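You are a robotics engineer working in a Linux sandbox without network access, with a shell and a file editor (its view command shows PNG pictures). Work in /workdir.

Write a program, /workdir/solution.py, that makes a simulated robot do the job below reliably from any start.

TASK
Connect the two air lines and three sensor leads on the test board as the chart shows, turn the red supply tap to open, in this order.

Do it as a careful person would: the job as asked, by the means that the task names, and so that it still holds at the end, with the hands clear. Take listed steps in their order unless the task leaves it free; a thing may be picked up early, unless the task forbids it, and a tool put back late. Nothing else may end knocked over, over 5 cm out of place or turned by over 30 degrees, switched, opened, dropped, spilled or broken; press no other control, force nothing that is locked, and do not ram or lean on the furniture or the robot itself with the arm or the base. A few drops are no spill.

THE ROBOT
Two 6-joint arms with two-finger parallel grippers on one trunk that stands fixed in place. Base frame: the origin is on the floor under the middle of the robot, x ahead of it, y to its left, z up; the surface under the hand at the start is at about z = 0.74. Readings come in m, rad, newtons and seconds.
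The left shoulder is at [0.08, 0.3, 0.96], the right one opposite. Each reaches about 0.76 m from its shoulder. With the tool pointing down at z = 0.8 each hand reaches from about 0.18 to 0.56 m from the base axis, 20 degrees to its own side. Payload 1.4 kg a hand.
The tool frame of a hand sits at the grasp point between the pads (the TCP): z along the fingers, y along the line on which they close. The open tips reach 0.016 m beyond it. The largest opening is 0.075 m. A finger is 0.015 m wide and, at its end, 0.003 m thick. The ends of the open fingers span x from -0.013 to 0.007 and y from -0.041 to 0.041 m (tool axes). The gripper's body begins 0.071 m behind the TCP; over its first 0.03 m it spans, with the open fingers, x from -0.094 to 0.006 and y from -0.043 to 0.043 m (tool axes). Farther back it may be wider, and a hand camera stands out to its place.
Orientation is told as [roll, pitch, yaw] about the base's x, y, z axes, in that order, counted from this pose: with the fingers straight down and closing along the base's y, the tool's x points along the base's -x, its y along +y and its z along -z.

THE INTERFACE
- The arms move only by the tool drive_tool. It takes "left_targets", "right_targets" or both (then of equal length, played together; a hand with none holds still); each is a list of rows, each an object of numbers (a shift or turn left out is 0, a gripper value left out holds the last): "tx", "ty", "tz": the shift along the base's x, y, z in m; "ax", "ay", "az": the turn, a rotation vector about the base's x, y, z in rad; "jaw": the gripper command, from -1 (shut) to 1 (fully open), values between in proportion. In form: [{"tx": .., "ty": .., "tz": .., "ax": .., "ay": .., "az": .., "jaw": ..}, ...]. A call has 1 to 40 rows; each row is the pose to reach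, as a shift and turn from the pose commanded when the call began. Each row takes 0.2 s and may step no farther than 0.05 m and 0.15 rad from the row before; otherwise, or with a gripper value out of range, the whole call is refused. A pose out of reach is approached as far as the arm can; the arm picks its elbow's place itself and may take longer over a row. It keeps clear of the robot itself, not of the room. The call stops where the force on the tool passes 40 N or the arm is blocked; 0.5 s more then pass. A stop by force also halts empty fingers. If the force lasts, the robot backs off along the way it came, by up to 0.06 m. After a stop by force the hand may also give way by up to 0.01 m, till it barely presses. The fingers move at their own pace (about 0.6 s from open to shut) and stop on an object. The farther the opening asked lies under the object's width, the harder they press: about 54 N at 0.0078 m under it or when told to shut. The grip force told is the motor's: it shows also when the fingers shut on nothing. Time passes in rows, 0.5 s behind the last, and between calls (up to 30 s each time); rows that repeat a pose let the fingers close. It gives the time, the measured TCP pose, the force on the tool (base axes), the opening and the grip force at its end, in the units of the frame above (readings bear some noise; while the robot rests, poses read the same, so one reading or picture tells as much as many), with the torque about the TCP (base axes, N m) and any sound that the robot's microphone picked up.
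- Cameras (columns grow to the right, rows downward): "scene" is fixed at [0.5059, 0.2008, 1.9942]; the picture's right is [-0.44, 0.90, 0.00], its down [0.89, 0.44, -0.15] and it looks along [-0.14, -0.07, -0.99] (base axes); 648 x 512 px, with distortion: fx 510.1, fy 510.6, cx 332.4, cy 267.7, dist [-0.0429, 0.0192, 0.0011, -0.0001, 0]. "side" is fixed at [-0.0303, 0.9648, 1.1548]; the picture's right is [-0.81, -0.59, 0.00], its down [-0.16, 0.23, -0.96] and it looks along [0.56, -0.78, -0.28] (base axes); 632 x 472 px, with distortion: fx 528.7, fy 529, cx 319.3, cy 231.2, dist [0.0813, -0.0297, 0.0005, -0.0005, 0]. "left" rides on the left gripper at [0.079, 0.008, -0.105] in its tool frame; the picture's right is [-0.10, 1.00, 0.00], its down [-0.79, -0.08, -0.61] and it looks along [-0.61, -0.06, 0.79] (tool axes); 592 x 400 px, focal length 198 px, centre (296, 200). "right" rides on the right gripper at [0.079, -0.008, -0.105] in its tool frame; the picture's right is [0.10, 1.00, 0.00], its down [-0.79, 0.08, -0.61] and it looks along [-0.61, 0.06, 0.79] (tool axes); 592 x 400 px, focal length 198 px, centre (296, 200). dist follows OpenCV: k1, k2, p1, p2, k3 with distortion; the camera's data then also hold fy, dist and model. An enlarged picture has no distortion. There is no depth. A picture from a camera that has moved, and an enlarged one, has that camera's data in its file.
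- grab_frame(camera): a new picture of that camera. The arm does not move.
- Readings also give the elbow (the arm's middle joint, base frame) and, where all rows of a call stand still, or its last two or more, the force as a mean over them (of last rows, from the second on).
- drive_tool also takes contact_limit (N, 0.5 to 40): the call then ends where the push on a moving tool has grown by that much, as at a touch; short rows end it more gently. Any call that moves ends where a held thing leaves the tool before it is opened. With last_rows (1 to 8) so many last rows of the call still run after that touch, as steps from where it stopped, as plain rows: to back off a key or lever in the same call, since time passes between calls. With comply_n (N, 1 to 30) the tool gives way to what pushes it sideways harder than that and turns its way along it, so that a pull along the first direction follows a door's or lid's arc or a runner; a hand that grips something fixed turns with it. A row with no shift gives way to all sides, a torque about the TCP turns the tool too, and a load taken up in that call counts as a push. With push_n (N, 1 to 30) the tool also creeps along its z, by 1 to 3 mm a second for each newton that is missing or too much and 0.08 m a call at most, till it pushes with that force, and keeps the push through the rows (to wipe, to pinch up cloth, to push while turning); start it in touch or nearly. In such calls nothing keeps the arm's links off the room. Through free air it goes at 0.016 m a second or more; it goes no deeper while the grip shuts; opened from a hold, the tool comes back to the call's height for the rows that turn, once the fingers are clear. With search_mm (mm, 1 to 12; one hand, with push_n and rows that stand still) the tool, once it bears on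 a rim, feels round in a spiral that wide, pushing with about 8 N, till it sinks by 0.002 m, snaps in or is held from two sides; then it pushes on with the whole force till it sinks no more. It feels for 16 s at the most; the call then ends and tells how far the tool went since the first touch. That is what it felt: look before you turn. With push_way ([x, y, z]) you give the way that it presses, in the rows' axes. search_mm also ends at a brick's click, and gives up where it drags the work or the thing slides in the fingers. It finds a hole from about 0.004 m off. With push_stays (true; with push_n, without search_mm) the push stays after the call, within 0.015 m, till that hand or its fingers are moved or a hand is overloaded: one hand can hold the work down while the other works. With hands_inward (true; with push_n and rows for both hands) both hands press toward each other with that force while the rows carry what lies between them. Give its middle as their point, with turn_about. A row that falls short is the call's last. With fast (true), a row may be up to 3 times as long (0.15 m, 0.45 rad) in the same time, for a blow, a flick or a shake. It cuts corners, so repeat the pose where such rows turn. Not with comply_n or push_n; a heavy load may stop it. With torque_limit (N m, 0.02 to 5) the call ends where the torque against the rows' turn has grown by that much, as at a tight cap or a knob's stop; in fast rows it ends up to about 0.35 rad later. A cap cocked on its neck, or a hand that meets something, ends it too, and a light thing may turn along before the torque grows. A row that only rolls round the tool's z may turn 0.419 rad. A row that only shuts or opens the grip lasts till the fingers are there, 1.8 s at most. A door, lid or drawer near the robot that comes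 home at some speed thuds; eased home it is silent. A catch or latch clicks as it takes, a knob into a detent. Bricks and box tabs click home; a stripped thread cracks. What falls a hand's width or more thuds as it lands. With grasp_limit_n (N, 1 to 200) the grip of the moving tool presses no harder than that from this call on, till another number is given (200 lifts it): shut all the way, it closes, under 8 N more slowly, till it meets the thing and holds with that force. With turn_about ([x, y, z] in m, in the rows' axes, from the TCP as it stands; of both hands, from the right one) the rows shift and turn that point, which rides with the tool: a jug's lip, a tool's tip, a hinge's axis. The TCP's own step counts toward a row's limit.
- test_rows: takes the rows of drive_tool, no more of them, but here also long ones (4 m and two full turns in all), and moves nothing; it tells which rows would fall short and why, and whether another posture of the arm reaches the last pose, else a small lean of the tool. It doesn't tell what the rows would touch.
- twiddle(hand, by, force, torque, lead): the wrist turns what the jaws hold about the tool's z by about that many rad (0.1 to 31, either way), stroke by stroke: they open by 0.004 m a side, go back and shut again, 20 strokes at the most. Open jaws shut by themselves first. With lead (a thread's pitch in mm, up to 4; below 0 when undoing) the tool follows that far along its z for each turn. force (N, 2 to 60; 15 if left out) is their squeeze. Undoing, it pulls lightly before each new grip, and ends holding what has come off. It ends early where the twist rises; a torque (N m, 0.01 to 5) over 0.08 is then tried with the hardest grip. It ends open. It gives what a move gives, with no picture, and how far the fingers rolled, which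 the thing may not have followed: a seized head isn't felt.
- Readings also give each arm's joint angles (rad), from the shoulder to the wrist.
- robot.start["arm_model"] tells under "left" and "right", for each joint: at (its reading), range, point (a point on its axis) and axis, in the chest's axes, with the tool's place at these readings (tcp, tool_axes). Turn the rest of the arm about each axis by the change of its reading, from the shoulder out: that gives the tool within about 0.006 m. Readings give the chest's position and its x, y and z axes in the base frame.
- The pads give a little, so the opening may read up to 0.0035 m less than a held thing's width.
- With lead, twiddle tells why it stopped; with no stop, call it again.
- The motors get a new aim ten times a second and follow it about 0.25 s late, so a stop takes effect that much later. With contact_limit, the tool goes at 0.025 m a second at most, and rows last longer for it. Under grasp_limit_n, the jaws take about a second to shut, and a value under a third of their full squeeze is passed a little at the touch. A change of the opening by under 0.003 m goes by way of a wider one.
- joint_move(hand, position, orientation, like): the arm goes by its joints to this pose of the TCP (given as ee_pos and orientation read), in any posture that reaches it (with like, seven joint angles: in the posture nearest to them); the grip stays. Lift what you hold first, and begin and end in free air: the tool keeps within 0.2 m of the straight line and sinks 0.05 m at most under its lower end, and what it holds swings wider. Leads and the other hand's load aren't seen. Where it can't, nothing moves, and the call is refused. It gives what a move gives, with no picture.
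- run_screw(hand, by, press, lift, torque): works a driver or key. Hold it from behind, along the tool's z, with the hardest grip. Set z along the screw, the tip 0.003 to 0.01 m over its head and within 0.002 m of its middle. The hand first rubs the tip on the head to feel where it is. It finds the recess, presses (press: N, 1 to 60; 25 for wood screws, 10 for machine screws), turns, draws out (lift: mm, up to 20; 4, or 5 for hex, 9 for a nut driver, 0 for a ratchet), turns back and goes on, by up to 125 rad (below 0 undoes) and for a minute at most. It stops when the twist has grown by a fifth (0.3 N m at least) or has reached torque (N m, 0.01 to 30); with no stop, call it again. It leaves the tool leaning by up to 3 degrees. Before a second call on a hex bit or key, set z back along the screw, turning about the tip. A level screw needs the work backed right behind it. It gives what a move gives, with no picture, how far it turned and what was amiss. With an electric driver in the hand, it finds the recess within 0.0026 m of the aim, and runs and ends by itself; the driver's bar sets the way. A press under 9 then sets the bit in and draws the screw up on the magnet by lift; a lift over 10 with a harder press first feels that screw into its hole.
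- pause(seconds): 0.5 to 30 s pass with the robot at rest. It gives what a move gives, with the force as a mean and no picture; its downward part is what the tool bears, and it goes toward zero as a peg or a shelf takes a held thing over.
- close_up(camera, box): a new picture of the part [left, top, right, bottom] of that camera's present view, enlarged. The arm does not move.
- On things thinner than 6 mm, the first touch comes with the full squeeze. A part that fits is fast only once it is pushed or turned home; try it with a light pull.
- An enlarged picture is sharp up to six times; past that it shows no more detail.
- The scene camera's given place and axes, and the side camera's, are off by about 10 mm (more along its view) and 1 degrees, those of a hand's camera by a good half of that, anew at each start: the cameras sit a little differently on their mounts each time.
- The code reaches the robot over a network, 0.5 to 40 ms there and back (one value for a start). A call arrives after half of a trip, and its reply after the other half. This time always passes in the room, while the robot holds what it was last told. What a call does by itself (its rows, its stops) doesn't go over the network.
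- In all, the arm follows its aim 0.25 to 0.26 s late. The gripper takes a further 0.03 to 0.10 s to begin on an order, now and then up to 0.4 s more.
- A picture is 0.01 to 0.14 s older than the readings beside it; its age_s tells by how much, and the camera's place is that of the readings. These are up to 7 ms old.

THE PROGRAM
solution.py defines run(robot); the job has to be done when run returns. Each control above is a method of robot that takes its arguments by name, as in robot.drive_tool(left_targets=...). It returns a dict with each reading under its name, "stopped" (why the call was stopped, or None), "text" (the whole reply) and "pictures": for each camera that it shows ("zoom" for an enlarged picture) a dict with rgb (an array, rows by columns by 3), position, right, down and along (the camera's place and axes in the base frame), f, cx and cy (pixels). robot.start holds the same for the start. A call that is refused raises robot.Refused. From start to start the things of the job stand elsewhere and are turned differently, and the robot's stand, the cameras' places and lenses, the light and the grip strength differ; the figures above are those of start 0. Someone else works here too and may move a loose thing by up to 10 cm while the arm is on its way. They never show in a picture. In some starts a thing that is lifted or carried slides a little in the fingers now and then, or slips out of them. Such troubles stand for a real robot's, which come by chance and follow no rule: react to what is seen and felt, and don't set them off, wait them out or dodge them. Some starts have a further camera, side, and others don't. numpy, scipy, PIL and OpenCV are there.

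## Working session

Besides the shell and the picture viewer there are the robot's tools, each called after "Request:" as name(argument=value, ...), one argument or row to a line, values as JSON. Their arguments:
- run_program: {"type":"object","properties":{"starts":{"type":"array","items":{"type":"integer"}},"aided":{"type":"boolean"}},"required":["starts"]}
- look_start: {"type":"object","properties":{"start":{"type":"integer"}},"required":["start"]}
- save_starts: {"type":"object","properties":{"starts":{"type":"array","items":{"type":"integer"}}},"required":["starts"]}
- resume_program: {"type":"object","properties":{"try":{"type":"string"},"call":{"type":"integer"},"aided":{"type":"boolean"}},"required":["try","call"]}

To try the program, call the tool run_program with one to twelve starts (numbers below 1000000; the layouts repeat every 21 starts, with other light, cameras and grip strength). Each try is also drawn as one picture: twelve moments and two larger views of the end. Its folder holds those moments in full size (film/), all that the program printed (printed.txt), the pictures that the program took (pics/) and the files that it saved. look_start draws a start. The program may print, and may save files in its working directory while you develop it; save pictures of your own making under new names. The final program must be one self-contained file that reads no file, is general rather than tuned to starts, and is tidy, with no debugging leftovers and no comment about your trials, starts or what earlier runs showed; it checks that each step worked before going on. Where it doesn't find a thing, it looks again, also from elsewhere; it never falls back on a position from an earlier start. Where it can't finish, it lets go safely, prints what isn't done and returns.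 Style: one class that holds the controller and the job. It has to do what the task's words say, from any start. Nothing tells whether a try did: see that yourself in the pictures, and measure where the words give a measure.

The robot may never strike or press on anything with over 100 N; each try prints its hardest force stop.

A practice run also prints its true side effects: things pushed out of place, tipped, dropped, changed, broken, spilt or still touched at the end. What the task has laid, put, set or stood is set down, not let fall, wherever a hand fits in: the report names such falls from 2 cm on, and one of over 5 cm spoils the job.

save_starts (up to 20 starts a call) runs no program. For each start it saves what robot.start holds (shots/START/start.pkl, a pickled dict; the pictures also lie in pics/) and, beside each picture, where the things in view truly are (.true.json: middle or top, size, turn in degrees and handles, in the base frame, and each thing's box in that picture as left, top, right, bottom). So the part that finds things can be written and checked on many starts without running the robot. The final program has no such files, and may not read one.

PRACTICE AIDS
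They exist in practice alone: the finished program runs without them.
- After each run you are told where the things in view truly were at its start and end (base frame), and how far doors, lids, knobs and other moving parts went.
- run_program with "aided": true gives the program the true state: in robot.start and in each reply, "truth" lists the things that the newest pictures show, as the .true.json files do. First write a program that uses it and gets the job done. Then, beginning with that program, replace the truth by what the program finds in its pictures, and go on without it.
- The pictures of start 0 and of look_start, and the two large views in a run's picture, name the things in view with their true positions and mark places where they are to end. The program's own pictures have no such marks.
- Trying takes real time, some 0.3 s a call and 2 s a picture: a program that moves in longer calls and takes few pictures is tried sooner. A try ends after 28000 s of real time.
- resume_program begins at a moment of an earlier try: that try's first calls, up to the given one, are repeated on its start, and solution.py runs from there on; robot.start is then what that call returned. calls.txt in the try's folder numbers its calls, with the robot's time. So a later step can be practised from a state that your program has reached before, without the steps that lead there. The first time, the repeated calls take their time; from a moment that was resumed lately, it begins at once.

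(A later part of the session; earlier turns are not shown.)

```bash
cd /workdir; cat src/e_job.py | head -520
```

```text
    # ------------------------------------------------------------------------ loose plugs

    def loose_plugs(self, colour):
        """How many plugs of this lead are not home yet."""
        return sum(name not in self.seated for name in CHART[colour][1:])

    def is_seat(self, arm, view, colour, point, axis):
        """Whether something seen here is one of the plugs that are home."""
        seats = [self.seat(arm, name) for name in CHART[colour][1:] if name in self.seated]
        return any(off_sight(view, point, middle_of(seat)) < 14 * MM and axis @ seat.axis > 0.9 for seat in seats)

    def may_be_loose(self, arm, view, colour, point, axis):
        """Whether something seen here is neither a part of the board nor a plug that is home."""
        return (not self.is_seat(arm, view, colour, point, axis)
                and board_clearance(arm.board, np.linspace(view.eye, point, 80)) > -6 * MM)

    def beside_board(self, arm, ahead, out):
        """The place of a plug on the table, counted from the front corner at this arm's end of the board."""
        return np.array([arm.board[0][0] + ahead, arm.board[0][1] + BOARD_ENDS[arm.name] + arm.side * out, table_level(arm) + PLUG_RADIUS])

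    def sight_loose(self, arm, wide, colour, plugs):
        """Adds the loose plugs of this colour that show in a wide picture to the list, after a closer look."""
        floor = table_level(arm) + PLUG_RADIUS
        done = [middle_of(plug) for plug in plugs if plug.colour == colour]
        looks = 0
        for rear, axis in plug_spots(wide, colour, floor):
            spot = rear + 11 * MM * axis
            if looks == 3 or sum(plug.colour == colour for plug in plugs) >= self.loose_plugs(colour):
                break
            if any(off_sight(wide, spot, other) < 22 * MM for other in done) or not self.may_be_loose(arm, wide, colour, spot, axis):
                continue
            view = self.look(arm, spot, 4.5)
            done, looks = done + [spot], looks + 1
            for plug in find_plugs(view, colour, floor):
                known = any(other.colour == colour and off_sight(view, middle_of(plug), middle_of(other)) < 11 * MM for other in plugs)
                dbg('found', colour, plug.rear / MM, bearing(plug.axis) / DEG, plug.score, 'known' * known, 'not loose' * (not self.may_be_loose(arm, view, colour, middle_of(plug), plug.axis)), view=view, plug=plug, quiet=known)  #dbg
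                if plug.score > 0.62 and not known and self.may_be_loose(arm, view, colour, middle_of(plug), plug.axis):
                    plug.grip = plan_grip(arm, plug, self.seated)
                    plug.clutter = clutter(view, plug, PLUG_RADIUS, PICK_OPENING)
                    plugs.append(plug)
                    done.append(middle_of(plug))

    def survey(self, arm, colours):
        """Looks over the table for the loose plugs of these colours, the best one to take first."""
        correct_arm(arm)
        plugs, self.views = [], []
        for ahead, out in ((-65, 90), (120, 110), (-110, -110), (30, 220), (150, -40), (-160, 130), (-120, -300)):
            self.views.append(self.look_down(arm, self.beside_board(arm, ahead * MM, out * MM)))
            dbg('wide', view=self.views[-1], quiet=True)  #dbg
            for colour in colours:
                self.sight_loose(arm, self.views[-1], colour, plugs)
            if len(plugs) >= sum(map(self.loose_plugs, colours)):
                break
        areas = np.array([[sum(covered(view, arm.board, colour, other) for view in self.views) for other in colours] for colour in colours])
        under = dict(zip(colours, np.sum((areas - areas.T) / (areas + areas.T + 20), 1)))
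        for plug in plugs:
            mates = [other for other in plugs if other.colour == plug.colour and other is not plug]
            plug.leading = any(arm.side * (mate.rear[1] - plug.rear[1]) > 0 for mate in mates)
            plug.draped = any(board_clearance(arm.board, end.rear - np.outer(np.arange(0, 0.19, 0.01), end.axis)) < 5 * MM for end in mates + [plug])
            plug.cost = ((plug.grip.cost if plug.grip else 200) + 300 * arm.side * plug.rear[1] + 200 * plug.rear[0] + 40 * under[plug.colour]
                         + 40 * (not plug.leading) + 25 * np.sum(plug.clutter > 0.1) ** 2 + 40 * (1 - plug.score) + 30 * self.tries_at(plug))
        dbg('plans', len(self.views), areas, [(p.colour, p.cost, p.clutter, p.grip and (p.grip.cost, np.array(p.grip.way) / DEG)) for p in plugs], 'truth', [tr(c) for c in colours])  #dbg
        return sorted(plugs, key=lambda plug: plug.cost)

    def tries_at(self, thing):
        """How often this plug or stretch of lead has been tried in vain where it lies."""
        return sum(colour == thing.colour and length(place - thing.rear) < 20 * MM for colour, place in self.failures)

    def sight_plug(self, arm, plug, zoom, within):
        """Sees a loose plug afresh from where the hand is now."""
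        view = self.look(arm, middle_of(plug), zoom)
        near = [other for other in find_plugs(view, plug.colour, table_level(arm) + PLUG_RADIUS, plug)
                if off_sight(view, other.rear, plug.rear) < within and other.axis @ plug.axis > 0.8
                and not self.is_seat(arm, view, plug.colour, middle_of(other), other.axis)]
        if not near:
            dbg('lost', tr(plug.colour), view=view, plug=plug)  #dbg
            raise Setback(f"the {plug.colour} plug is not where it was")
        plug = min(near, key=lambda other: off_sight(view, other.rear, plug.rear) - 10 * MM * other.score)
        plug.clutter = clutter(view, plug, PLUG_RADIUS, PICK_OPENING)
        dbg('sight', plug.rear / MM, bearing(plug.axis) / DEG, plug.axis[2] / DEG, plug.score, 'clutter', plug.clutter, view=view, plug=plug, quiet=zoom > 3)  #dbg
        return plug

    def hover(self, arm, plug):
        """Brings the open fingers over a plug and sees it from there."""
        position, axes = grip_pose(plug, *plug.grip.way)
        self.travel(arm, position + 45 * MM * Z, axes, PICK_OPENING)
        seen = self.sight_plug(arm, plug, 2.5, 35 * MM)
        seen.grip = plan_grip(arm, seen, self.seated)
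        return seen

    def pick(self, arm, plug):
        """Closes in on a plug by sight and grips its barrel; a finger keeps close to it where something lies beside it."""
        way = plug.grip.way
        left, right = np.where(plug.clutter > 0.1, 2 * MM, PICK_OPENING / 2 - PLUG_RADIUS)

        def pose(height):
            position, axes = grip_pose(plug, *way)
            return position + (left - right) / 2 * unit(np.cross(Z, plug.axis)) + height * Z, axes

        for _ in range(3):
            self.move(arm, pose(18 * MM), opening=2 * PLUG_RADIUS + left + right)
            plug = self.sight_plug(arm, plug, 4.0, 15 * MM)
            if abs((self.pose(arm)[0] - pose(0)[0]) @ np.cross(Z, plug.axis)) < min(left, right):
                break
        for _ in range(3):
            self.move(arm, pose(5 * MM), pose(0), pace=8 * MM, free=False)
            view = self.look(arm, middle_of(plug), 4.0)
            plug = refine_plug(view, plug.colour, plug.rear, plug.axis, table_level(arm) + PLUG_RADIUS, 1.5 * MM)
            if plug.score < 0.5:
                plug = self.sight_plug(arm, plug, 4.0, 15 * MM)
            miss = (self.pose(arm)[0] - pose(0)[0]) @ turn(bearing(plug.axis) * Z)
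            dbg('grip miss', miss / MM, plug.axis[2] / DEG, plug.score, plug.rear[2] / MM, np.array(self.now[arm.name + '_wrist_force']), view=view, plug=plug)  #dbg
            if np.all(np.abs(miss) < np.array([3.5, 4.5, 2.5]) * MM) or miss[2] > 10 * MM:
                break
        if length(miss * (1, 0.6, 1)) > 7 * MM:
            raise Setback(f"the fingers do not get round the {plug.colour} plug")
        self.take_hold(arm, plug, (10.5 * MM, 16.5 * MM))
        arm.held.rear, arm.held.axis = arm.held.rear * (1, 0, 1), unit(arm.held.axis * (1, 0, 1))

    # ------------------------------------------------------------------------ loose leads

    def follow(self, arm, colour, start, angle, levels):
        """Stretches of a lead that lie free, each with its distance from the start, found by following the lead."""
        parts, first = [], 0
        for _ in range(4):
            view = self.look_down(arm, start + 60 * MM * heading(angle))
            path = trace_lead(view, colour, start, angle, levels[first:])
            dbg('trace', colour, first, len(path), path[-1] / MM, view=view, marks=path[::2])  #dbg
            for k in range(2, len(path) - 2):
                axis = heading(bearing(path[k + 2] - path[k - 2]))
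                part = SimpleNamespace(colour=colour, rear=path[k] - 11 * MM * axis, axis=axis, along=(first + k) * LEAD_STEP)
                centre_lead(view, part)
                part.clutter = clutter(view, part, LEAD_RADIUS + 1.5 * MM, PINCH_OPENING).max()
                if path[k, 0] > FRONT_LIMIT and part.score > 0.5:
                    parts.append(part)
            if len(path) < 6 or path[-1, 0] < FRONT_LIMIT or first + len(path) >= len(levels):
                break
            onward = path[-1] + np.outer(np.arange(1, 7), path[-1] - path[-2])
            if in_sight(view, project(view, onward)).all():
                break
            start, angle, first = path[-3], bearing(path[-1] - path[-4]), first + len(path) - 3
        return parts

    def choose_stretch(self, arm, plug):
        """The stretch of a lead nearest its plug that can be gripped."""
        colour = plug.colour
        parts = self.follow(arm, colour, plug.rear - BOOT_LENGTH * plug.axis, bearing(-plug.axis), np.full(32, table_level(arm) + LEAD_RADIUS))
        for part in parts:
            part.rear, part.axis, part.rest = part.rear + 22 * MM * part.axis, -part.axis, part.along + BOOT_LENGTH
        best = None
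        for part in sorted(parts, key=lambda part: part.rest):
            part.cost = 0.5 * abs(part.rest - 25 * MM) / MM + 300 * part.clutter + 40 * (1 - part.score) + 25 * self.tries_at(part)
            if best is None or part.cost < best.cost:
                part.grip = plan_grip(arm, part, self.seated, PINCH_OPENING)
                if part.grip and (best is None or part.cost + part.grip.cost < best.cost):
                    part.cost, best = part.cost + part.grip.cost, part
        if best is None:
            raise Setback(f"the {colour} lead lies free nowhere near its plug")
        return best

    def tug(self, arm, plug):
        """Draws a plug that the fingers cannot get at into the open by its lead."""
        colour, part = plug.colour, self.choose_stretch(arm, plug)
        dbg('===== TUG', colour, middle_of(part) / MM, bearing(part.axis) / DEG, 'rest', part.rest / MM, 'clutter', part.clutter, np.array(part.grip.way) / DEG, tr(colour))  #dbg
        self.failures.append((colour, part.rear))
        for height in (45 * MM, 14 * MM):
            position, axes = grip_pose(part, *part.grip.way)
            self.travel(arm, position + height * Z, axes, PINCH_OPENING)
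            view = self.look(arm, middle_of(part), 2.5)
            centre_lead(view, part)
            dbg('stretch', middle_of(part) / MM, bearing(part.axis) / DEG, part.score, view=view, marks=[part.rear, middle_of(part)])  #dbg
            if part.score < 0.45:
                raise Setback(f"the {colour} lead is not where it was")
        position, axes = grip_pose(part, *part.grip.way)
        self.move(arm, (position + 5 * MM * Z, axes), (position - 4 * MM * Z, axes), pace=8 * MM, free=False)
        dbg('pinch', (self.pose(arm)[0] - position) / MM, np.array(self.now[arm.name + '_wrist_force']), view=self.look(arm, middle_of(part), 2.5))  #dbg
        self.take_hold(arm, plug, (1.5 * MM, 10.5 * MM))
        self.lay_down(arm, self.drag)
        dbg('tugged', tr(colour))  #dbg

    # ------------------------------------------------------------------------- held plugs

    def take_hold(self, arm, plug, widths):
        """Shuts the fingers on a plug or its lead, which must leave them between these widths apart."""
        self.set_fingers(arm, 0.0)
        position, axes = self.pose(arm)
        arm.held = SimpleNamespace(colour=plug.colour, rear=axes.T @ (plug.rear - position), axis=axes.T @ plug.axis,
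                                   widths=widths, taken=position)
        dbg('hold', self.width(arm) / MM, quiet=widths[0] > 0.01)  #dbg
        self.check_grip(arm)

    def check_grip(self, arm):
        if not arm.held.widths[0] < self.width(arm) < arm.held.widths[1]:
            dbg('width', self.width(arm) / MM, view=self.look(arm, self.pose(arm)[0], 2.0))  #dbg
            raise Setback(f"the fingers do not hold the {arm.held.colour} lead")

    def held_plug(self, arm):
        position, axes = self.pose(arm)
        return SimpleNamespace(colour=arm.held.colour, rear=position + axes @ arm.held.rear, axis=axes @ arm.held.axis)

    def measure_held(self, arm):
        """Measures how the plug lies in the fingers."""
        position, axes = self.pose(arm)
        plug = self.held_plug(arm)
        view = self.look(arm, plug.rear + 15 * MM * plug.axis, 6.0)
        fit = fit_held(view, plug.colour, plug.rear, plug.axis)
        dbg('held', axes.T @ (fit.rear - position) / MM, np.arctan2(*(axes.T @ fit.axis * [-1, 1, 1])[[2, 0]]) / DEG, 'was', arm.held.rear / MM, np.arctan2(arm.held.axis[2], -arm.held.axis[0]) / DEG, fit.score, fit.share, self.width(arm) / MM, view=view, plug=fit)  #dbg
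        if fit.share < 0.45:
            raise Setback(f"the {plug.colour} plug sits badly in the fingers")
        arm.held.rear, arm.held.axis = axes.T @ (fit.rear - position), axes.T @ fit.axis

    def socket_pose(self, arm, name, tip, roll):
        """The tool's pose at which the held plug points into a socket, its tip at this place in the board's axes."""
        rear = self.socket(arm, name) + arm.board[1] @ (tip - plug_shape(arm.held.colour).tip * X)
        return holding_pose(arm.held, rear, arm.board[1] @ turn(roll * X))

    def socket_roll(self, arm, name):
        """The least roll about the plug at which the arm can work at this socket."""
        rolls = np.arange(-30, 31, 5) * DEG
        spares = [min(spare_reach(arm, *self.socket_pose(arm, name, depth * X, roll)) for depth in (-30 * MM, 15 * MM)) for roll in rolls]
        dbg('spares', np.array(spares)) if spares[6] < 0.35 else 0  #dbg
        return rolls[np.argmax(np.minimum(spares, 0.35) - 0.2 * np.abs(rolls))]

    def tip_offset(self, arm, name):
        """Where the held plug's tip is from a socket, in the board's axes."""
        plug = self.held_plug(arm)
        return (plug.rear + plug_shape(plug.colour).tip * plug.axis - self.socket(arm, name)) @ arm.board[1]

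    def drag(self, arm, goal, goal_axes):
        """Takes the held plug round the board's end and along its front to a pose.

        It goes backward close to the table, whose friction keeps the lead's other plug from rolling away.
        """
        position, axes = self.pose(arm)
< truncated lines 236-252 >
...] - 2 * MM + 2 * MM * np.arange(len(clear)), 8 * MM)):
                break
        dbg('lane', (lane - goal[2]) / MM, len(low), rise)  #dbg
        self.carry(arm, *[(place, axes) for place in low], *poses, (goal, goal_axes), pace=LEAD_PACE)

    def carry(self, arm, *poses, pace):
        arrived = self.move(arm, *poses, pace=pace)
        dbg('carried', tr(arm.held.colour))  #dbg
        self.check_grip(arm)
        if not arrived:
            raise Setback(f"the {arm.held.colour} lead is caught on something")

    def crowding(self, colour, spot):
        """The share of the table round a spot that the other leads covered in the last wide pictures."""
        patch = spot + np.array(list(product(np.arange(-30, 31, 5), np.arange(-30, 31, 5), [0]))) * MM
        return max([sample(other_leads(view, colour), project(view, patch)).mean() for view in self.views], default=0)

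    def landing(self, arm, goal):
        """An open spot for the far plug of a lead that is laid out toward this place."""
        spots = [self.beside_board(arm, ahead * MM, out * MM) for ahead, out in product(range(-110, 51, 20), range(-340, 241, 20))]

        def cost(spot):
            line = np.linspace(spot + 50 * MM * unit(spot - goal) * (1, 1, 0), goal - 40 * MM * X, 30)
            return (abs(length(spot - goal) - 0.3) + 0.3 * abs(spot[0] - goal[0]) + 0.5 * self.crowding(arm.held.colour, spot)
                    + 0.1 * (arm.side * (spot[1] - goal[1]) < 0) + (abs(spot[1]) > SIDE_LIMIT)
                    + 3 * max(50 * MM - board_clearance(arm.board, line[:8], self.seated), 0) + (board_clearance(arm.board, line) < 10 * MM))

        return min((spot for spot in spots if 0.18 < length(spot - goal) < 0.36), key=cost)

    def hoist(self, arm, goal, goal_axes):
        """Lifts the held plug till its lead hangs free of everything, then lays the lead out on the way to a pose."""
        position, axes = self.pose(arm)
        spot, level = self.landing(arm, goal), table_level(arm)
        dbg('hoist', spot / MM, self.crowding(arm.held.colour, spot))  #dbg
        self.carry(arm, (np.r_[position[:2], CLEAR_Z], axes), *[aloft(arm, position, z) for z in (1.0, 1.15, HOIST_Z)], pace=2 * LEAD_PACE)
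        dbg('aloft', [tr(c) for c in CHART if CHART[c][0] == arm.name])  #dbg
        self.carry(arm, aloft(arm, spot, HOIST_Z), aloft(arm, spot, level + LEAD_LENGTH + 90 * MM), pace=2 * LEAD_PACE)
        way = (goal - spot) * (1, 1, 0)
        laying = [aloft(arm, spot + share * way, level + LEAD_LENGTH + 80 * MM - share * length(way)) for share in (0.2, 0.6, 1)]
        self.carry(arm, *laying, (np.r_[goal[:2], CLEAR_Z], goal_axes), (goal, goal_axes), pace=1.6 * LEAD_PACE)

    def line_up(self, arm, name, roll, aside):
        """Brings the plug's tip to the socket's mouth; only there does the camera judge its height well."""
        trim = np.zeros(3)
        for tries in range(9):
            position, axes = self.pose(arm)
            error = aside - self.tip_offset(arm, name)
            if tries and (error[0] < -3 * MM or (error[0] < 1.5 * MM and length(error[1:]) < (0.8 + 0.07 * tries) * MM)):
                return
            trim += 0.3 * np.clip(error, -2 * MM, 2 * MM) * (tries > 1)
            goal, goal_axes = self.socket_pose(arm, name, aside + trim - 6 * MM * X * (tries == 0), roll)
            if tries and length(turn_vector(goal_axes @ axes.T)) < 2 * DEG:
                off = np.abs(error) > 0.6 * MM
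                off[0] = off[2] = error[0] > 1.5 * MM or off[2]
                goal, goal_axes = position + arm.board[1] @ ((error + trim) * off), axes
            self.move(arm, (goal, goal_axes), pace=8 * MM, free=tries == 0)
            self.check_grip(arm)
            if tries in (0, 5):
                self.measure_held(arm)
            self.see_socket(arm, name)
            dbg('tip', self.tip_offset(arm, name) / MM, (self.held_plug(arm).axis @ arm.board[1])[1:] / DEG)  #dbg

    def press(self, arm, newtons, rows):
        """Pushes the held plug along the sockets' axis, or pulls it, with a force that has no sideways part."""
        joints = self.joints(arm)
        _, axes, jacobian = forward(arm, joints)
        way = arm.board[1][:, 0] * np.sign(newtons)
        torques = jacobian.T @ np.r_[way, np.cross(axes @ (arm.held.rear + 40 * MM * arm.held.axis), way)] * abs(newtons)
        lead = np.clip(np.linalg.solve(jacobian, np.r_[way, 0, 0, 0]), -1, 1) * arm.slack
        aim = joints + lead + torques / STIFFNESS
        self.drive(arm, list(np.linspace(arm.aim, aim, rows + 1)[1:]) + [aim])

    def push_home(self, arm, name):
        """Pushes a plug that has entered its socket till it latches; tells whether it did."""
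        shape = plug_shape(arm.held.colour)
        self.sounds = ""
        for newtons in (12, 20, 27):
            self.press(arm, newtons, 3)
            self.check_grip(arm)
            if "snap" in self.sounds:
                dbg('snap', newtons, tr(arm.held.colour))  #dbg
                self.press(arm, 0, 3)
                return True
            self.see_socket(arm, name)
            depth = self.tip_offset(arm, name)[0]
            dbg('pressed', newtons, self.tip_offset(arm, name) / MM, np.array(self.now[arm.name + '_wrist_force']), tr(arm.held.colour))  #dbg
            if depth < 3 * MM:
                break
        self.press(arm, 0, 3)
        if "snap" in self.sounds:
            return True
        if depth < shape.tip - shape.home - 3 * MM:
            return False
        before = self.pose(arm)[0]
        self.press(arm, -5, 3)
        gave = (before - self.pose(arm)[0]) @ arm.board[1][:, 0]
        self.press(arm, 0, 2)
        dbg('gave', gave / MM)  #dbg
        return gave < 3.5 * MM

    def withdraw(self, arm, name):
        """Draws the held plug straight back until its tip is clear of the board."""
        position, axes = self.pose(arm)
        back = max(self.tip_offset(arm, name)[0], 0) + 8 * MM
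        self.move(arm, (position - back * arm.board[1][:, 0], axes), pace=6 * MM, free=False)

    def unplug(self, arm, name):
        """Takes a plug out of its socket again and keeps it in the hand."""
        self.seated.discard(name)
        plug = self.seat(arm, name)
        plug.grip = plan_grip(arm, plug, self.seated)
        dbg('===== UNPLUG', name, plug.grip and np.array(plug.grip.way) / DEG, tr(plug.colour))  #dbg
        try:
            if not plug.grip:
                raise Setback(f"the plug in {name} cannot be gripped")
            seen = self.hover(arm, plug)
            seen.grip = plug.grip
            self.pick(arm, seen)
            before = self.pose(arm)[0]
            for newtons in (16, 20, 24):
                self.press(arm, -newtons, 4)
                dbg('pulled', newtons, (before - self.pose(arm)[0]) / MM, self.sounds[-8:])  #dbg
                if length(before - self.pose(arm)[0]) > 10 * MM:
                    return self.withdraw(arm, name)
            self.press(arm, 0, 3)
            raise Setback(f"the plug in {name} does not come out with a light pull")
        except Setback:
            self.seated.add(name)
            raise

    def insert(self, arm, name, bring):
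        """Brings the held plug to its socket in this way and latches it there."""
        roll = self.socket_roll(arm, name)
        bring(arm, *self.socket_pose(arm, name, np.array([-28, 0, 10]) * MM, roll))
        self.see_socket(arm, name, 20 * MM)
        for aside, above in ((0, 0), (0, 0.9), (0, -0.9), (0.8, 2), (-0.8, -2), (1.5, 0), (-1.5, 0)):
            self.line_up(arm, name, roll, np.array([0, aside, above]) * MM)
            if self.push_home(arm, name):
                return
            self.withdraw(arm, name)
        raise Setback(f"the {arm.held.colour} plug did not latch in {name}")

    def release(self, arm):
        """Opens the fingers and lifts them off."""
        self.set_fingers(arm, max(28 * MM, self.width(arm)))
        arm.held = None
        position, axes = self.pose(arm)
        self.move(arm, (position + np.array([-8, 0, 28]) * MM, axes), pace=12 * MM)

    def resting_pose(self, arm):
        """The tool's pose that puts the held plug on open table, turned toward the board, as far as its lead allows."""
        plug, places = self.held_plug(arm), []
        seats = [self.seat(arm, name) for name in CHART[plug.colour][1:] if name in self.seated]
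        for ahead, out in product((-70, -100, -130), range(-330, 151, 30)):
            spot = SimpleNamespace(colour=plug.colour, rear=self.beside_board(arm, ahead * MM, out * MM), axis=X)
            cost = 0.25 * abs(out - 60) + 0.2 * abs(ahead + 80) + 400 * self.crowding(plug.colour, spot.rear) + 100 * length(spot.rear - plug.rear) + 40 * self.tries_at(spot)
            places += [(cost + (0.5 * abs(angle) + 0.2 * abs(wrap(angle - bearing(plug.axis)))) / DEG, angle, spot.rear)
                       for angle in np.arange(-165, 181, 15) * DEG]
        points = np.vstack([hand_points(arm, PICK_OPENING), arm.held.rear + np.outer((0, 25 * MM, 55 * MM), arm.held.axis)])
        for _, angle, rear in sorted(places, key=lambda place: place[0]):
            position, axes = holding_pose(arm.held, rear, turn(angle * Z))
            needs = [length(position - 40 * MM * heading(angle) - seat.rear + 40 * MM * seat.axis) + 85 * MM for seat in seats]
            if (position[0] > FRONT_LIMIT + 20 * MM and max(needs, default=0) < LEAD_LENGTH and spare_reach(arm, position, axes) > 0.02
                    and clearance(arm, position + points @ axes.T, self.seated) > 10 * MM):
                dbg('rest', rear / MM, angle / DEG)  #dbg
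                return position, axes
        raise Setback(f"there is no room for the {plug.colour} plug")

    def lay_down(self, arm, bring):
        """Sets the held plug down where it can be gripped well."""
        position, axes = self.resting_pose(arm)
        bring(arm, position + 25 * MM * Z, axes)
        self.move(arm, (position - 2 * MM * Z, axes), pace=6 * MM, free=False)

    def let_go(self, arm):
        """Leaves the hand empty and off the work, setting down what it still holds."""
        if arm.held and self.width(arm) > arm.held.widths[0] and length(self.pose(arm)[0] - arm.held.taken) > 10 * MM:
            try:
                self.lay_down(arm, self.drag)
            except Setback:
                position, axes = self.pose(arm)
                self.move(arm, (np.r_[position[:2], arm.held.taken[2]], axes), free=False, contact_limit=8)
        self.release(arm)

    # ---------------------------------------------------------------------------- the job

    def is_home(self, arm, name):
        """Whether the camera sees a socket's plug in it."""
        view = self.see_socket(arm, name)
        seat = self.seat(arm, name)
        fit = fit_plug(view, seat.colour, seat.rear, seat.axis, (6 * MM, 6 * MM, 6 * MM, 6 * DEG, 6 * DEG))
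        off = (fit.rear - seat.rear) @ arm.board[1]
        dbg('home', name, off / MM, fit.score, fit.share, view=view, plug=fit)  #dbg
        return fit.share > 0.45 and off[0] > -8 * MM and length(off[1:]) < 6 * MM

    def next_colours(self, arm):
        """The leads to go on with: one that is begun, unless it has failed far more often than the others."""
        fails = {colour: sum(failure[0] == colour for failure in self.failures) // 5
                 for colour in CHART if CHART[colour][0] == arm.name and self.loose_plugs(colour)}
        colours = [colour for colour in fails if fails[colour] == min(fails.values())]
        return [colour for colour in colours if self.loose_plugs(colour) == 1][:1] or colours

    def connect_next(self, arm):
        """Puts one more plug into its socket, or else brings one into the open."""
        colours = self.next_colours(arm)
        plugs = self.survey(arm, colours)
        plug = plugs[0] if plugs else SimpleNamespace(colour=colours[0], rear=np.zeros(3), grip=None)
        tries = self.tries_at(plug)
        self.failures.append((plug.colour, plug.rear))
        home = [name for name in CHART[plug.colour][1:] if name in self.seated]
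        seen = self.hover(arm, plug) if plug.grip and tries % 3 < 2 else None
        if seen and seen.grip:
            self.connect(arm, seen, self.drag if home or (plug.leading and not plug.draped and not DBG.hoist) else self.hoist)
            self.failures.pop()
        elif home:
            self.unplug(arm, home[0])
            self.insert(arm, home[0], self.hoist)
            self.seated.add(home[0])
        elif plugs:
            self.tug(arm, plug)
        else:
            raise Setback(f"no {plug.colour} plug is to be seen")
        self.release(arm)

    def connect(self, arm, plug, bring):
        """Picks a plug up and latches it in its socket, or lays it down where a better grip is to be had."""
        names = [name for name in CHART[plug.colour][1:] if name not in self.seated]
        dbg('=====', plug.colour, names[0], plug.rear / MM, bearing(plug.axis) / DEG, plug.clutter, bring.__name__, 'regrip' * (not plug.grip.direct))  #dbg
        self.pick(arm, plug)
        entered = [name for name in names if length(self.tip_offset(arm, name) - 5 * MM * X) < 12 * MM]
        if entered:
            self.see_socket(arm, entered[0])
            if not self.push_home(arm, entered[0]):
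                self.withdraw(arm, entered[0])
                self.insert(arm, entered[0], self.drag)
        elif plug.grip.direct:
            self.insert(arm, names[0], bring)
        else:
            return self.lay_down(arm, bring)
        self.seated.add((entered + names)[0])

    def inspect(self, arm, names):
        """Looks at these sockets and strikes off those whose plug is not home."""
        for name in names:
            self.travel(arm, self.socket(arm, name) + np.array([-45, 0, 60]) * MM, attitude(15 * DEG), 60 * MM)
            if not self.is_home(arm, name):
                self.seated.discard(name)

    def connect_leads(self, arm):
        """Takes one step toward having the leads on this arm's side connected; tells whether they are seen to be."""
        names = {name for name, colour in LEAD_OF.items() if CHART[colour][0] == arm.name}
        if arm.white is None:
            self.calibrate(arm)
        if arm.board is None:
            self.find_board(arm)
            self.study_board(arm)
        if not names <= self.seated:
            self.connect_next(arm)
            return False
        self.inspect(arm, sorted(names, key=SOCKETS.get))
        return names <= self.seated

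    def sight_tap(self, arm, middle, angle):
        view = self.look(arm, middle, 3.0)
        fit = fit_tap(view, middle, angle)
        dbg('tap', fit.middle / MM, fit.angle / DEG, fit.share, [(t['centre'], t['now']) for t in DBG.truth or [] if 'tap' in t['name']], view=view, edges=fit.edges, good=fit.good)  #dbg
        if fit.share < 0.4:
            raise Setback("the tap is not to be seen")
        return fit.middle, fit.angle
```

```bash
cd /workdir; sed -n 228,256p src/e_job.py; echo ......; sed -n 520,600p src/e_job.py; cat src/f_run.py; cat tmp/dbg.py tmp/run_dev.py
```

```text
        return (plug.rear + plug_shape(plug.colour).tip * plug.axis - self.socket(arm, name)) @ arm.board[1]

    def drag(self, arm, goal, goal_axes):
        """Takes the held plug round the board's end and along its front to a pose.

        It goes backward close to the table, whose friction keeps the lead's other plug from rolling away.
        """
        position, axes = self.pose(arm)
        corner = self.beside_board(arm, -15 * MM, 60 * MM)
        plug = arm.held.rear + np.outer((0, 25 * MM, 50 * MM), arm.held.axis)
        points = np.vstack([hand_points(arm, 15 * MM), plug])
        low = [position + 7 * MM * Z]
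        if position[0] > corner[0]:
            low.append(np.array([position[0], arm.side * max(arm.side * position[1], arm.side * corner[1]), low[0][2]]))
        if position[0] > goal[0] + 15 * MM:
            low.append(np.r_[goal[0] + 5 * MM, low[-1][1:]])
        above = np.vstack([plug @ axes.T + height * Z for height in np.arange(0, 50, 12) * MM])
        while board_clearance(arm.board, low[-1] + above, self.seated) < 3 * MM and low[-1][0] > 0.22:
            low.append(low[-1] - 10 * MM * X)
        share = min(50 * MM / length((goal - low[-1])[:2]), 0.5)
        for lane, rise in product(goal[2] + np.array([0, 8, 16, 24, 36, 50, 65, 80]) * MM, (share, 0)):
            poses = [(np.r_[low[-1][:2] + rise * (goal - low[-1])[:2], lane], axes), (np.r_[goal[:2], lane], goal_axes)]
            path = [forward(arm, joints) for joints in plan_path(arm, posture(arm, low[-1], axes)[0], poses, 10 * MM)]
            clear = [board_clearance(arm.board, place + points @ turned.T, self.seated) for place, turned, _ in path]
            if np.all(clear >= np.minimum(clear[0] - 2 * MM + 2 * MM * np.arange(len(clear)), 8 * MM)):
                break
        dbg('lane', (lane - goal[2]) / MM, len(low), rise)  #dbg
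        self.carry(arm, *[(place, axes) for place in low], *poses, (goal, goal_axes), pace=LEAD_PACE)

......
        return fit.middle, fit.angle

    def read_tap(self, arm, turned):
        """Where the tap's bar is and how far it has turned, looked for near this turn first."""
        self.travel(arm, arm.board[0] + np.array([15, 0, 100]) * MM, attitude(10 * DEG), FULL_OPENING)
        view = self.look(arm, arm.board[0] + arm.board[1] @ TAP_MIDDLE * 0.5, 1.8)
        self.see_board(arm, view, arm.board, np.zeros(3), 20 * MM)
        square = bearing(arm.board[1][:, 0])
        middle, angle = self.sight_tap(arm, arm.board[0] + arm.board[1] @ TAP_MIDDLE, square + turned)
        dbg('tap on board', (middle - arm.board[0]) @ arm.board[1] / MM, (angle - square) / DEG)  #dbg
        return middle, angle - square

    def open_tap(self, arm):
        """Turns the tap a quarter turn anticlockwise; tells whether it is seen to be open."""
        turned = 0.0
        for _ in range(3):
            middle, turned = self.read_tap(arm, turned)
            if turned > 85 * DEG:
                return True
            angle = bearing(arm.board[1][:, 0]) + turned
            position, axes = tap_pose(middle, angle)
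            self.travel(arm, position + 25 * MM * Z, axes, 40 * MM)
            middle, angle = self.sight_tap(arm, middle, angle)
            self.move(arm, tap_pose(middle, angle), pace=10 * MM)
            self.set_fingers(arm, 0.0)
            dbg('tap width', self.width(arm) / MM, self.pose(arm)[0] / MM)  #dbg
            position, axes = self.pose(arm)
            swings = [turn(share * (94 * DEG - turned) * Z) for share in np.linspace(0.1, 1, 10)]
            self.move(arm, *[(middle + swing @ (position - middle), swing @ axes) for swing in swings], pace=30 * MM, free=False)
            dbg('turned', turn_vector(self.pose(arm)[1] @ axes.T) / DEG, np.array(self.now[arm.name + '_torque']), np.array(self.now[arm.name + '_wrist_force']))  #dbg
            turned += turn_vector(self.pose(arm)[1] @ axes.T)[2]
            self.release(arm)
        return False

    def park(self, arm):
        self.travel(arm, np.array([0.33, arm.side * 0.45, 0.92]), attitude(0), FULL_OPENING)
        return True

    def persist(self, arm, step, tries):
        """Repeats a step till it tells of success, leaving the hand empty after each setback."""
        for _ in range(tries):
            try:
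                if step(arm):
                    return True
            except (Setback, self.robot.Refused) as setback:
                dbg('SETBACK', setback)  #dbg
                print(f"Setback: {setback}.")
                self.let_go(arm)
        return False

    def work(self):
        """Air lines, sensor leads, then the tap, which stays shut unless every plug is home."""
        left, right = self.arms["left"], self.arms["right"]
        for arm, plugs in ((left, 4), (right, 6)):
            self.persist(arm, self.connect_leads, plugs + SPARE_TRIES)
            self.persist(arm, self.park, 2)
            dbg('SEATED', sorted(self.seated))  #dbg
        opened = self.seated == set(SOCKETS) and self.persist(left, self.connect_leads, 4) and self.persist(left, self.open_tap, 3)
        self.persist(left, self.park, 2)
        dbg('TAP', opened)  #dbg
        for name in sorted(set(SOCKETS) - self.seated):
            print(f"Not done: the {LEAD_OF[name]} plug is not in socket {name}.")
        print("Done: all leads are connected and the tap is open." if opened else "Not done: the supply tap is not open.")


def run(robot):
    BoardJob(robot).work()


import pickle, os, time
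np.set_printoptions(precision=2, suppress=True, linewidth=220)
DBG = SimpleNamespace(n=0, calls=0, clock=0, log=[])
def dbg(*a, view=None, edges=None, good=None, plug=None, marks=None, quiet=False, extra=None):
    def f(x):
        if isinstance(x, (float, np.floating)): return f'{x:.3g}' if abs(x) < 100 else f'{x:.0f}'
        if isinstance(x, np.ndarray): return '[' + ' '.join(f'{v:.0f}' if np.abs(x).max() > 99 else f'{v:.1f}' if np.abs(x).max() > 1.5 else f'{v:.2f}' for v in x.ravel()) + ']'
        if isinstance(x, (list, tuple)): return '(' + ' '.join(f(v) for v in x) + ')'
        return str(x)
    tag = ''
    if view is not None:
        DBG.n += 1; tag = f'<{DBG.n}>'
        im = np.clip(view.rgb, 0, 255).astype('u1'); im[(view.hidden > 0) & (cv2.erode(view.hidden, np.ones((3, 3), 'u1')) == 0)] = (255, 0, 255)
        if plug is not None:
            edges = plug_edges(view, plug.colour, plug.rear, plug.axis, seen_from_behind(view, plug.rear, plug.axis)); good = getattr(plug, 'good', None)
            if good is not None and len(good) != len(edges[0]): good = None
            marks = [plug.rear + plug_shape(plug.colour).tip * plug.axis]
        if edges is not None:
            for k, p in enumerate(project(view, edges[0])):
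                if np.abs(p).max() < 3000: cv2.circle(im, tuple(np.round(p * 8).astype(int)), 7, (0, 255, 0) if good is None or good[k] else (255, 0, 0), -1, cv2.LINE_AA, 3)
        for m in (marks if marks is not None else []):
            cv2.drawMarker(im, tuple(np.clip(np.round(project(view, m)), -999, 999).astype(int)), (0, 255, 255), cv2.MARKER_CROSS, 9)
        cv2.imwrite(f'd{DBG.n:03d}_{a[0].split()[0]}.jpg', im[..., ::-1], [cv2.IMWRITE_JPEG_QUALITY, 90])
        pickle.dump(dict(tag=a, extra=extra, view={k: (np.round(v).astype('u1') if k == 'rgb' else v) for k, v in vars(view).items() if k != 'masks'}, plug=plug, truth=getattr(DBG, 'truth', None), now={k: v for k, v in DBG.now.items() if k != 'pictures'}), open(f'd{DBG.n:03d}.pkl', 'wb')) if DBG.keep else None
    print('~' * bool(quiet) + f'c{DBG.calls} t{DBG.clock:.0f}{tag}', *[f(x) for x in a], flush=True, file=DBG.file)
DBG.keep = True; DBG.file = open('log.txt', 'w'); DBG.raw = open('raw.pkl', 'wb')
class Proxy:
    def __init__(s, r): s.r = r; s.start = r.start; s.Refused = r.Refused; DBG.now = r.start
    def __getattr__(s, n):
        def call(**k):
            r = getattr(s.r, n)(**k); DBG.calls += 1
            if 'left_ee_pos' in r: DBG.now = r; DBG.clock = r['clock']
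            DBG.truth = r.get('truth')
            for t in DBG.truth or []: DBG.last.setdefault(t['name'], 0)
            pickle.dump((DBG.calls, n, k, {a: b for a, b in r.items() if a != 'pictures'}), DBG.raw); DBG.raw.flush()
            if n == 'drive_tool':
                odd = [l for l in r['text'].split('\n') if l.strip() and not l.startswith(('left', 'right', 'clock', 'chest', 'truth', 'stops so far', 'heard'))]
                if odd: dbg('TEXT', [l.replace('; the commanded pose is now the measured one', '') for l in odd])
            for key in r:
                if 'sound' in key or 'hear' in key: dbg('SOUND', key, r[key], quiet=r[key] == 'snap')
            return r
        return call
def tr(word):
    return [(*[round(c * 1000) for c in t['centre']], round(t.get('yaw', 0) + 90)) for t in (DBG.truth or []) if word in t['name'] and 'plug' in t['name']]
DBG.verbose = False; DBG.truth = None; DBG.last = {}
DBG.hoist = True
SPARE_TRIES = 7
def run(robot):
    import traceback, io, contextlib
    try:
        with contextlib.redirect_stdout(io.StringIO()): BoardJob(Proxy(robot)).work()
    except Exception: dbg('CRASH', traceback.format_exc()); print('CRASH')
```

```bash
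cd /workdir; cat src/c_kin.py; cat tmp/sum.sh tmp/land.py tmp/sub.py tmp/mk_replay.py
```

```text
# -------------------------------------------------------------------------------------- arms

def make_arm(start, name):
    """An arm's chain in the base frame, as its motors have it and as it truly is, with what is learnt while it works."""
    model = start["arm_model"][name]
    chest, chest_axes = np.array(start["chest position"]), np.array(start["chest axes"]).T
    limits = np.array(model["range"])[JOINTS].T + [[JOINT_MARGIN], [-JOINT_MARGIN]]
    limits[0, 2] = STRAIGHT_ELBOW
    motors = SimpleNamespace(
        at=np.array(model["at"])[JOINTS], limits=limits, spindles=unit(np.array(model["axis"])[JOINTS]) @ chest_axes.T,
        points=chest + np.array(model["point"])[JOINTS] @ chest_axes.T, tcp=chest + chest_axes @ model["tcp"],
        tool=chest_axes @ Rotation.from_matrix(np.array(model["tool_axes"]).T).as_matrix())
    return SimpleNamespace(**vars(motors), motors=motors, name=name, side=1 if name == "left" else -1,
                           aim=None, aim_doubt=np.full(6, LOST_AIM ** 2), slack=SLACK.copy(),
                           camera=None, white=None, sightings=[], board=None, held=None)


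def correct_arm(arm):
    """Finds the joints' true zeros, the tool's true attitude and the board's pose from all sightings of the board."""
    def adopt(errors):
        arm.at, arm.tool = arm.motors.at - errors[:6], arm.motors.tool @ turn(errors[6:9])
        arm.tcp = arm.motors.tcp + (arm.motors.tool - arm.tool) @ FINGER_TIP
        arm.board = first + errors[9:12], turn((yaw + errors[12]) * Z)

    def misfit(scaled):
        adopt(scaled * DOUBTS)
        (origin, axes), rows = arm.board, [scaled]
        for joints, near, point, seen_axes in arm.sightings:
            position, hand, _ = forward(arm, joints)
            error = np.r_[(position + hand @ point - origin - axes @ near) / (1.5 * MM), turn_vector(hand @ seen_axes @ axes.T) / (0.4 * DEG)]
            rows.append(error / (1 + error @ error / 12) ** 0.25)
        return np.concatenate(rows)

    first, yaw = np.r_[arm.board[0][:2], TABLE_Z + SOCKET_HEIGHT], bearing(arm.board[1][:, 0])
    fit = least_squares(misfit, np.zeros(len(DOUBTS)), max_nfev=25)
    adopt(fit.x * DOUBTS)
    dbg('corrected', len(arm.sightings), fit.x[:9] * DOUBTS[:9] / DEG, arm.board[0] / MM, bearing(arm.board[1][:, 0]) / DEG, np.sqrt(np.mean(fit.fun[13:].reshape(-1, 6) ** 2, 0)), quiet=len(arm.sightings) > 7)  #dbg


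def forward(arm, joints):
    """Position and axes of the tool at these joint angles, and the Jacobian."""
    rotation, shift = np.eye(3), np.zeros(3)
    spindles, points = np.empty((2, 6, 3))
    for k, angle in enumerate(joints - arm.at):
        spindles[k], points[k] = rotation @ arm.spindles[k], rotation @ arm.points[k] + shift
        rotation = rotation @ turn(arm.spindles[k] * angle)
        shift = points[k] - rotation @ arm.points[k]
    position = rotation @ arm.tcp + shift
    return position, rotation @ arm.tool, np.vstack([np.cross(spindles, position - points).T, spindles.T])


def solve(arm, position, axes, joints, limits=None):
    """Joint angles near the given ones for a pose of the tool, and by how much they miss it.

    Where the pose is out of reach, the attitude gives way sooner than the position.
    """
    low, high = arm.limits if limits is None else limits
    weights = np.array([1, 1, 1, 0.1, 0.1, 0.1])
    joints = np.clip(joints, low, high)
    for _ in range(40):
        reached, reached_axes, jacobian = forward(arm, joints)
        error = weights * np.r_[position - reached, turn_vector(axes @ reached_axes.T)]
        pull = jacobian.T @ (weights * error)
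        free = ~(((joints <= low) & (pull < 0)) | ((joints >= high) & (pull > 0)))
        jacobian = weights[:, None] * jacobian * free
        step = np.linalg.solve(jacobian.T @ jacobian + (1e-6 + error @ error) * np.eye(6), jacobian.T @ error)
        joints = np.clip(joints + step, low, high)
        if np.abs(step).max() < 1e-4:
            break
    return joints, length(error)


def posture(arm, position, axes):
    """Joint angles for a pose of the tool with the elbow up, and by how much they miss it."""
    swivel = -arm.side * bearing(position - arm.points[0])
    roll = np.clip(swivel + arm.side * wrap(bearing(axes[:, 1]) - np.pi / 2), -2, 2)
    return solve(arm, position, axes, np.array([swivel, 0.7, 1.7, 0.5, 1.57, roll]))


def spare_reach(arm, position, axes):
    """The least angle that any joint has left at this pose; negative where it is out of reach."""
    joints, miss = posture(arm, position, axes)
    return -miss if miss > 0.5 * MM else min(np.min(joints - arm.limits[0]), np.min(arm.limits[1] - joints))


def plan_path(arm, joints, poses, pace):
    """Joint angles, a row apart, that take the tool straight from pose to pose and ease it into the last."""
    path = [joints]
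    for leg, pose in enumerate(poses, 1):
        start, end = path[-1], posture(arm, *pose)[0]
        here, goal = forward(arm, start)[0], forward(arm, end)[0]
        count = int(max(length(goal - here), np.abs(end - start).max() / 3.5) / pace) + 1
        shares = np.arange(1, count + 1) / count
        if leg == len(poses) and length(goal - here) > 4 * MM:
            shares = np.r_[shares[:-1], 1 - 0.4 / count, 1 - 0.12 / count, 1]
        for share in shares:
            between = start + share * (end - start)
            path.append(solve(arm, here + share * (goal - here), forward(arm, between)[1], between)[0])


def learn_aim(arm, goal, reached, run_up):
    """Corrects the aim that the motors are taken to have, and each joint's slack, after a free move."""
    noise = np.sum((np.linalg.pinv(forward(arm, goal)[2])[:, :3] * 1.1 * MM) ** 2, 1) + 0.002 ** 2
    shortfall = goal - reached
    arm.aim_doubt += 0.0012 ** 2
    if np.any(shortfall ** 2 > 16 * (noise + arm.aim_doubt)):
        arm.aim_doubt[:] = LOST_AIM ** 2
    driven = np.abs(run_up) > 0.006
    gain = driven * arm.aim_doubt / (arm.aim_doubt + noise)
    change = gain * shortfall
    arm.aim = arm.aim - change / max(np.abs(change).max() / (2 * LOST_AIM), 1)
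    arm.aim_doubt *= 1 - gain
    weight = driven * 0.0012 ** 2 / (0.0012 ** 2 + noise) * (1 - gain)
    arm.slack = np.clip(arm.slack + np.minimum(weight, 0.1) * np.sign(run_up) * shortfall, 0.4 * SLACK, 2 * SLACK)


def grip_pose(plug, pitch, roll, flip):
    """The tool's pose for gripping a plug's barrel from its rear or, flipped, from its nose."""
    axis = -plug.axis if flip else plug.axis
    yaw = bearing(axis)
    axes = attitude(pitch + np.arcsin(axis[2]), yaw, roll)
    corner = middle_of(plug) - 7 * MM * axis - 5.3 * MM * (turn(roll * heading(yaw)) @ Z)
    return corner - axes @ FINGER_TIP, axes


def hand_points(arm, opening):
    """Points spread over the fingers, the gripper's body and the camera, in the tool frame."""
    body = np.array([[x, y, z] for x in (-94, -44, 6) for y in (-50, 0, 50) for z in (-71, -100)]) * MM
    camera = arm.camera.eye + np.array([[x, y, z] for x in (-12, 12) for y in (-12, 12) for z in (0, -24)]) * MM @ arm.camera.axes
    fingers = np.vstack([(2 * hull[:, None] + hull[None]).reshape(-1, 3) / 3 for hull in finger_hulls(opening)])
    return np.vstack([fingers, body, camera])


def box_clearance(boxes, points):
    """The least distance of these points from these boxes; negative inside them."""
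    outside = np.maximum(boxes[:, 0] - points[:, None], points[:, None] - boxes[:, 1])
    return np.min(np.linalg.norm(np.maximum(outside, 0), axis=-1) + np.minimum(outside.max(-1), 0))


def board_clearance(board, points, filled=()):
    """The least distance of these points from the board and the plugs in these sockets."""
    boxes = np.array(list(BOARD_BOXES) + [box + SOCKETS[name] * Y for name in filled for box in SEAT_BOXES])
    return box_clearance(boxes, (points - board[0]) @ board[1])


def clearance(arm, points, filled):
    """The least distance of these points, as they are or a little lifted, from the board and the robot's stand."""
    return min(board_clearance(arm.board, np.vstack([points, points + 25 * MM * Z]), filled), box_clearance(STAND_BOX[None], points))


def table_level(arm):
    return arm.board[0][2] - SOCKET_HEIGHT


def plan_grip(arm, thing, filled, opening=PICK_OPENING):
    """The best way to grip a plug or a stretch of lead, or None. Only some grips let a plug go home directly."""
    best = None
    hand = hand_points(arm, opening)
    for flip, pitch, roll in product((False, True), np.array([28, 24, 32, 36, 40, 14, 0, -14]) * DEG, np.array([0, 8, -8, 16, -16]) * DEG):
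        direct = not flip and pitch > 20 * DEG
        if opening == PICK_OPENING:
            cost = abs(pitch - 28 * DEG) / DEG + 0.6 * abs(roll) / DEG + 40 * (not direct) + 40 * flip
        else:
            cost = 0.4 * abs(pitch - 10 * DEG) / DEG + 2 * abs(roll) / DEG + 5 * flip
        if best and cost > best.cost:
            continue
        position, axes = grip_pose(thing, pitch, roll, flip)
        points = position + hand @ axes.T
        clear = min(clearance(arm, points, filled), points[-8:, 2].min() - table_level(arm) - 5 * MM)
        if clear < 0:
            continue
        spare = min(spare_reach(arm, position + lift * Z, axes) for lift in (0, 30 * MM))
        cost += max(8 * MM - clear, 0) / MM * 4 + max(0.15 - spare, 0) * 60
        if spare > 0.01 and (best is None or cost < best.cost):
            best = SimpleNamespace(cost=cost, way=(pitch, roll, flip), direct=direct)
    return best


def holding_pose(held, rear, plug_axes):
    """The tool's pose that puts the held plug's rear here, with its nose along the first of these axes."""
    side = unit(Y - held.axis * held.axis[1])
    axes = plug_axes @ np.array([held.axis, side, np.cross(held.axis, side)])
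    return rear - axes @ held.rear, axes


def aloft(arm, place, z):
    """The tool's pose at this height over a place, or as near as the arm reaches, tipped up the more the higher it is."""
    outward = (place - arm.points[0]) * (1, 1, 0)
    position = arm.points[0] + outward * min(np.interp(z, (0.9, HOIST_Z), (0.56, 0.42)) / length(outward), 1)
    return np.r_[position[:2], z], attitude(np.interp(z, (0.85, HOIST_Z), (28, 100)) * DEG, 0.5 * bearing(outward))


def tap_pose(middle, angle):
    """The tool's pose for gripping across the tap's bar, leaning along it to gain reach."""
    axes = attitude(22 * DEG, angle - 90 * DEG)
    return middle - 7 * MM * (Z + heading(angle - 90 * DEG)) - axes @ FINGER_TIP, axes
#!/bin/bash
for d in "$@"; do echo -n "== ${d##*/}: "; grep -v '^~' $d/log.txt | grep '=====\|SETBACK\|SEATED\|CRASH\|TAP\|gave\|left the tool\|passed its limit\|pulled' | sed 's/^c\([0-9]*\) t[0-9]*/\1/; s/ ===== / /; s/SEATED.*/|/; s/\[0.00 0.00\] //; s/ 74[0-9]\]/]/; s/ *$//; s/TEXT (stopped in row [0-9]* //; s/ hoist$/ H/; s/ drag$//; s/\(blue\|red\|yellow\|green\|grey\) \([A-Z]\)/\2/; s/\] \(-\?[0-9]*\)\.[0-9]*/] \1/' | cut -c1-110 | tr '\n' ';' ; echo -n " presses:"; grep -v '^~' $d/log.txt | awk '/=====/{printf "%s ", n; n=0} / pressed 12/{n++} END{print n}'; done
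import sys,re
for d in sys.argv[1:]:
    L=[l.lstrip('~').split(' ',2) for l in open(d+'/log.txt') if l.count(' ')>2]
    for i,(c,t,s) in enumerate(L):
        if s.startswith('hoist'):
            head=[x[2] for x in L[:i] if x[2].startswith('=====')][-1].split()[1:3]
            car=[x[2] for x in L[i:i+14] if x[2].startswith('carried')][:3]
            after=[x[2] for x in L[i:i+60] if x[2].startswith('snap')][:1]
            def free(s):
                P=[tuple(map(int,m)) for m in re.findall(r'\((-?\d+) (-?\d+) (-?\d+) (-?\d+)\)',s)]
                return '%d,%d,%d|%d'%min(P,key=lambda p:p[2]) if len(P)==2 else '?'
            print(d[-7:],*head,s[6:s.index(']')-3]+']',*[free(x) for x in car+after],sep='  ')
def sub(p,*pairs):
    p='/workdir/src/'+p; s=open(p).read()
    for a,b in pairs:
        assert s.count(a)==1,(p,a,s.count(a))
        s=s.replace(a,b)
    open(p,'w').write(s)
def between(p,a,b,new):
    p='/workdir/src/'+p; s=open(p).read()
    assert s.count(a)==1,(p,a,s.count(a))
    i=s.index(a); j=s.index(b,i+1) if b else len(s)
    open(p,'w').write(s[:i]+new+s[j:])
import sys,pickle,numpy as np
sys.path.insert(0,'tmp'); from raw import raw
from scipy.spatial.transform import Rotation as Ro
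d,c0,c1,col,chunk,cam=sys.argv[1],int(sys.argv[2]),int(sys.argv[3]),sys.argv[4],int(sys.argv[5]),sys.argv[6]
R=raw(d); P=[]; p=np.zeros(3); q=Ro.identity()
for c in range(c0+1,c1+1):
    if R[c][0]!='drive_tool': continue
    key=[k for k in R[c][1] if 'targets' in k][0]
    for r in R[c][1][key]:
        P.append(np.r_[p+[r['tx'],r['ty'],r['tz']],(Ro.from_rotvec([r['ax'],r['ay'],r['az']])*q).as_rotvec()])
    p=P[-1][:3]; q=Ro.from_rotvec(P[-1][3:])
open('solution.py','w').write(f'''
import numpy as np, cv2
from scipy.spatial.transform import Rotation as Ro
P=np.array({np.round(P,6).tolist()})
def run(robot):
    f=open('log.txt','w'); p=np.zeros(6)
    for i in range(0,len(P),{chunk}):
        rows=[dict(zip(('tx','ty','tz','ax','ay','az'),np.r_[x[:3]-p[:3],(Ro.from_rotvec(x[3:])*Ro.from_rotvec(p[3:]).inv()).as_rotvec()].tolist())) for x in P[i:i+{chunk}]]
        p=P[i:i+{chunk}][-1]
        r=robot.drive_tool({key}=rows)
        g=robot.grab_frame(camera='{cam}')
        cv2.imwrite(f'x{{i:03d}}.png',g['pictures']['{cam}']['rgb'][...,::-1])
        print(i,round(r['clock'],1),[(*[round(x*1000) for x in t['centre']],round(t['yaw']+90)%180) for t in r['truth'] if t['name'].startswith('{col}') and 'plug' in t['name']],file=f,flush=True)
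''')
print(len(P))
```

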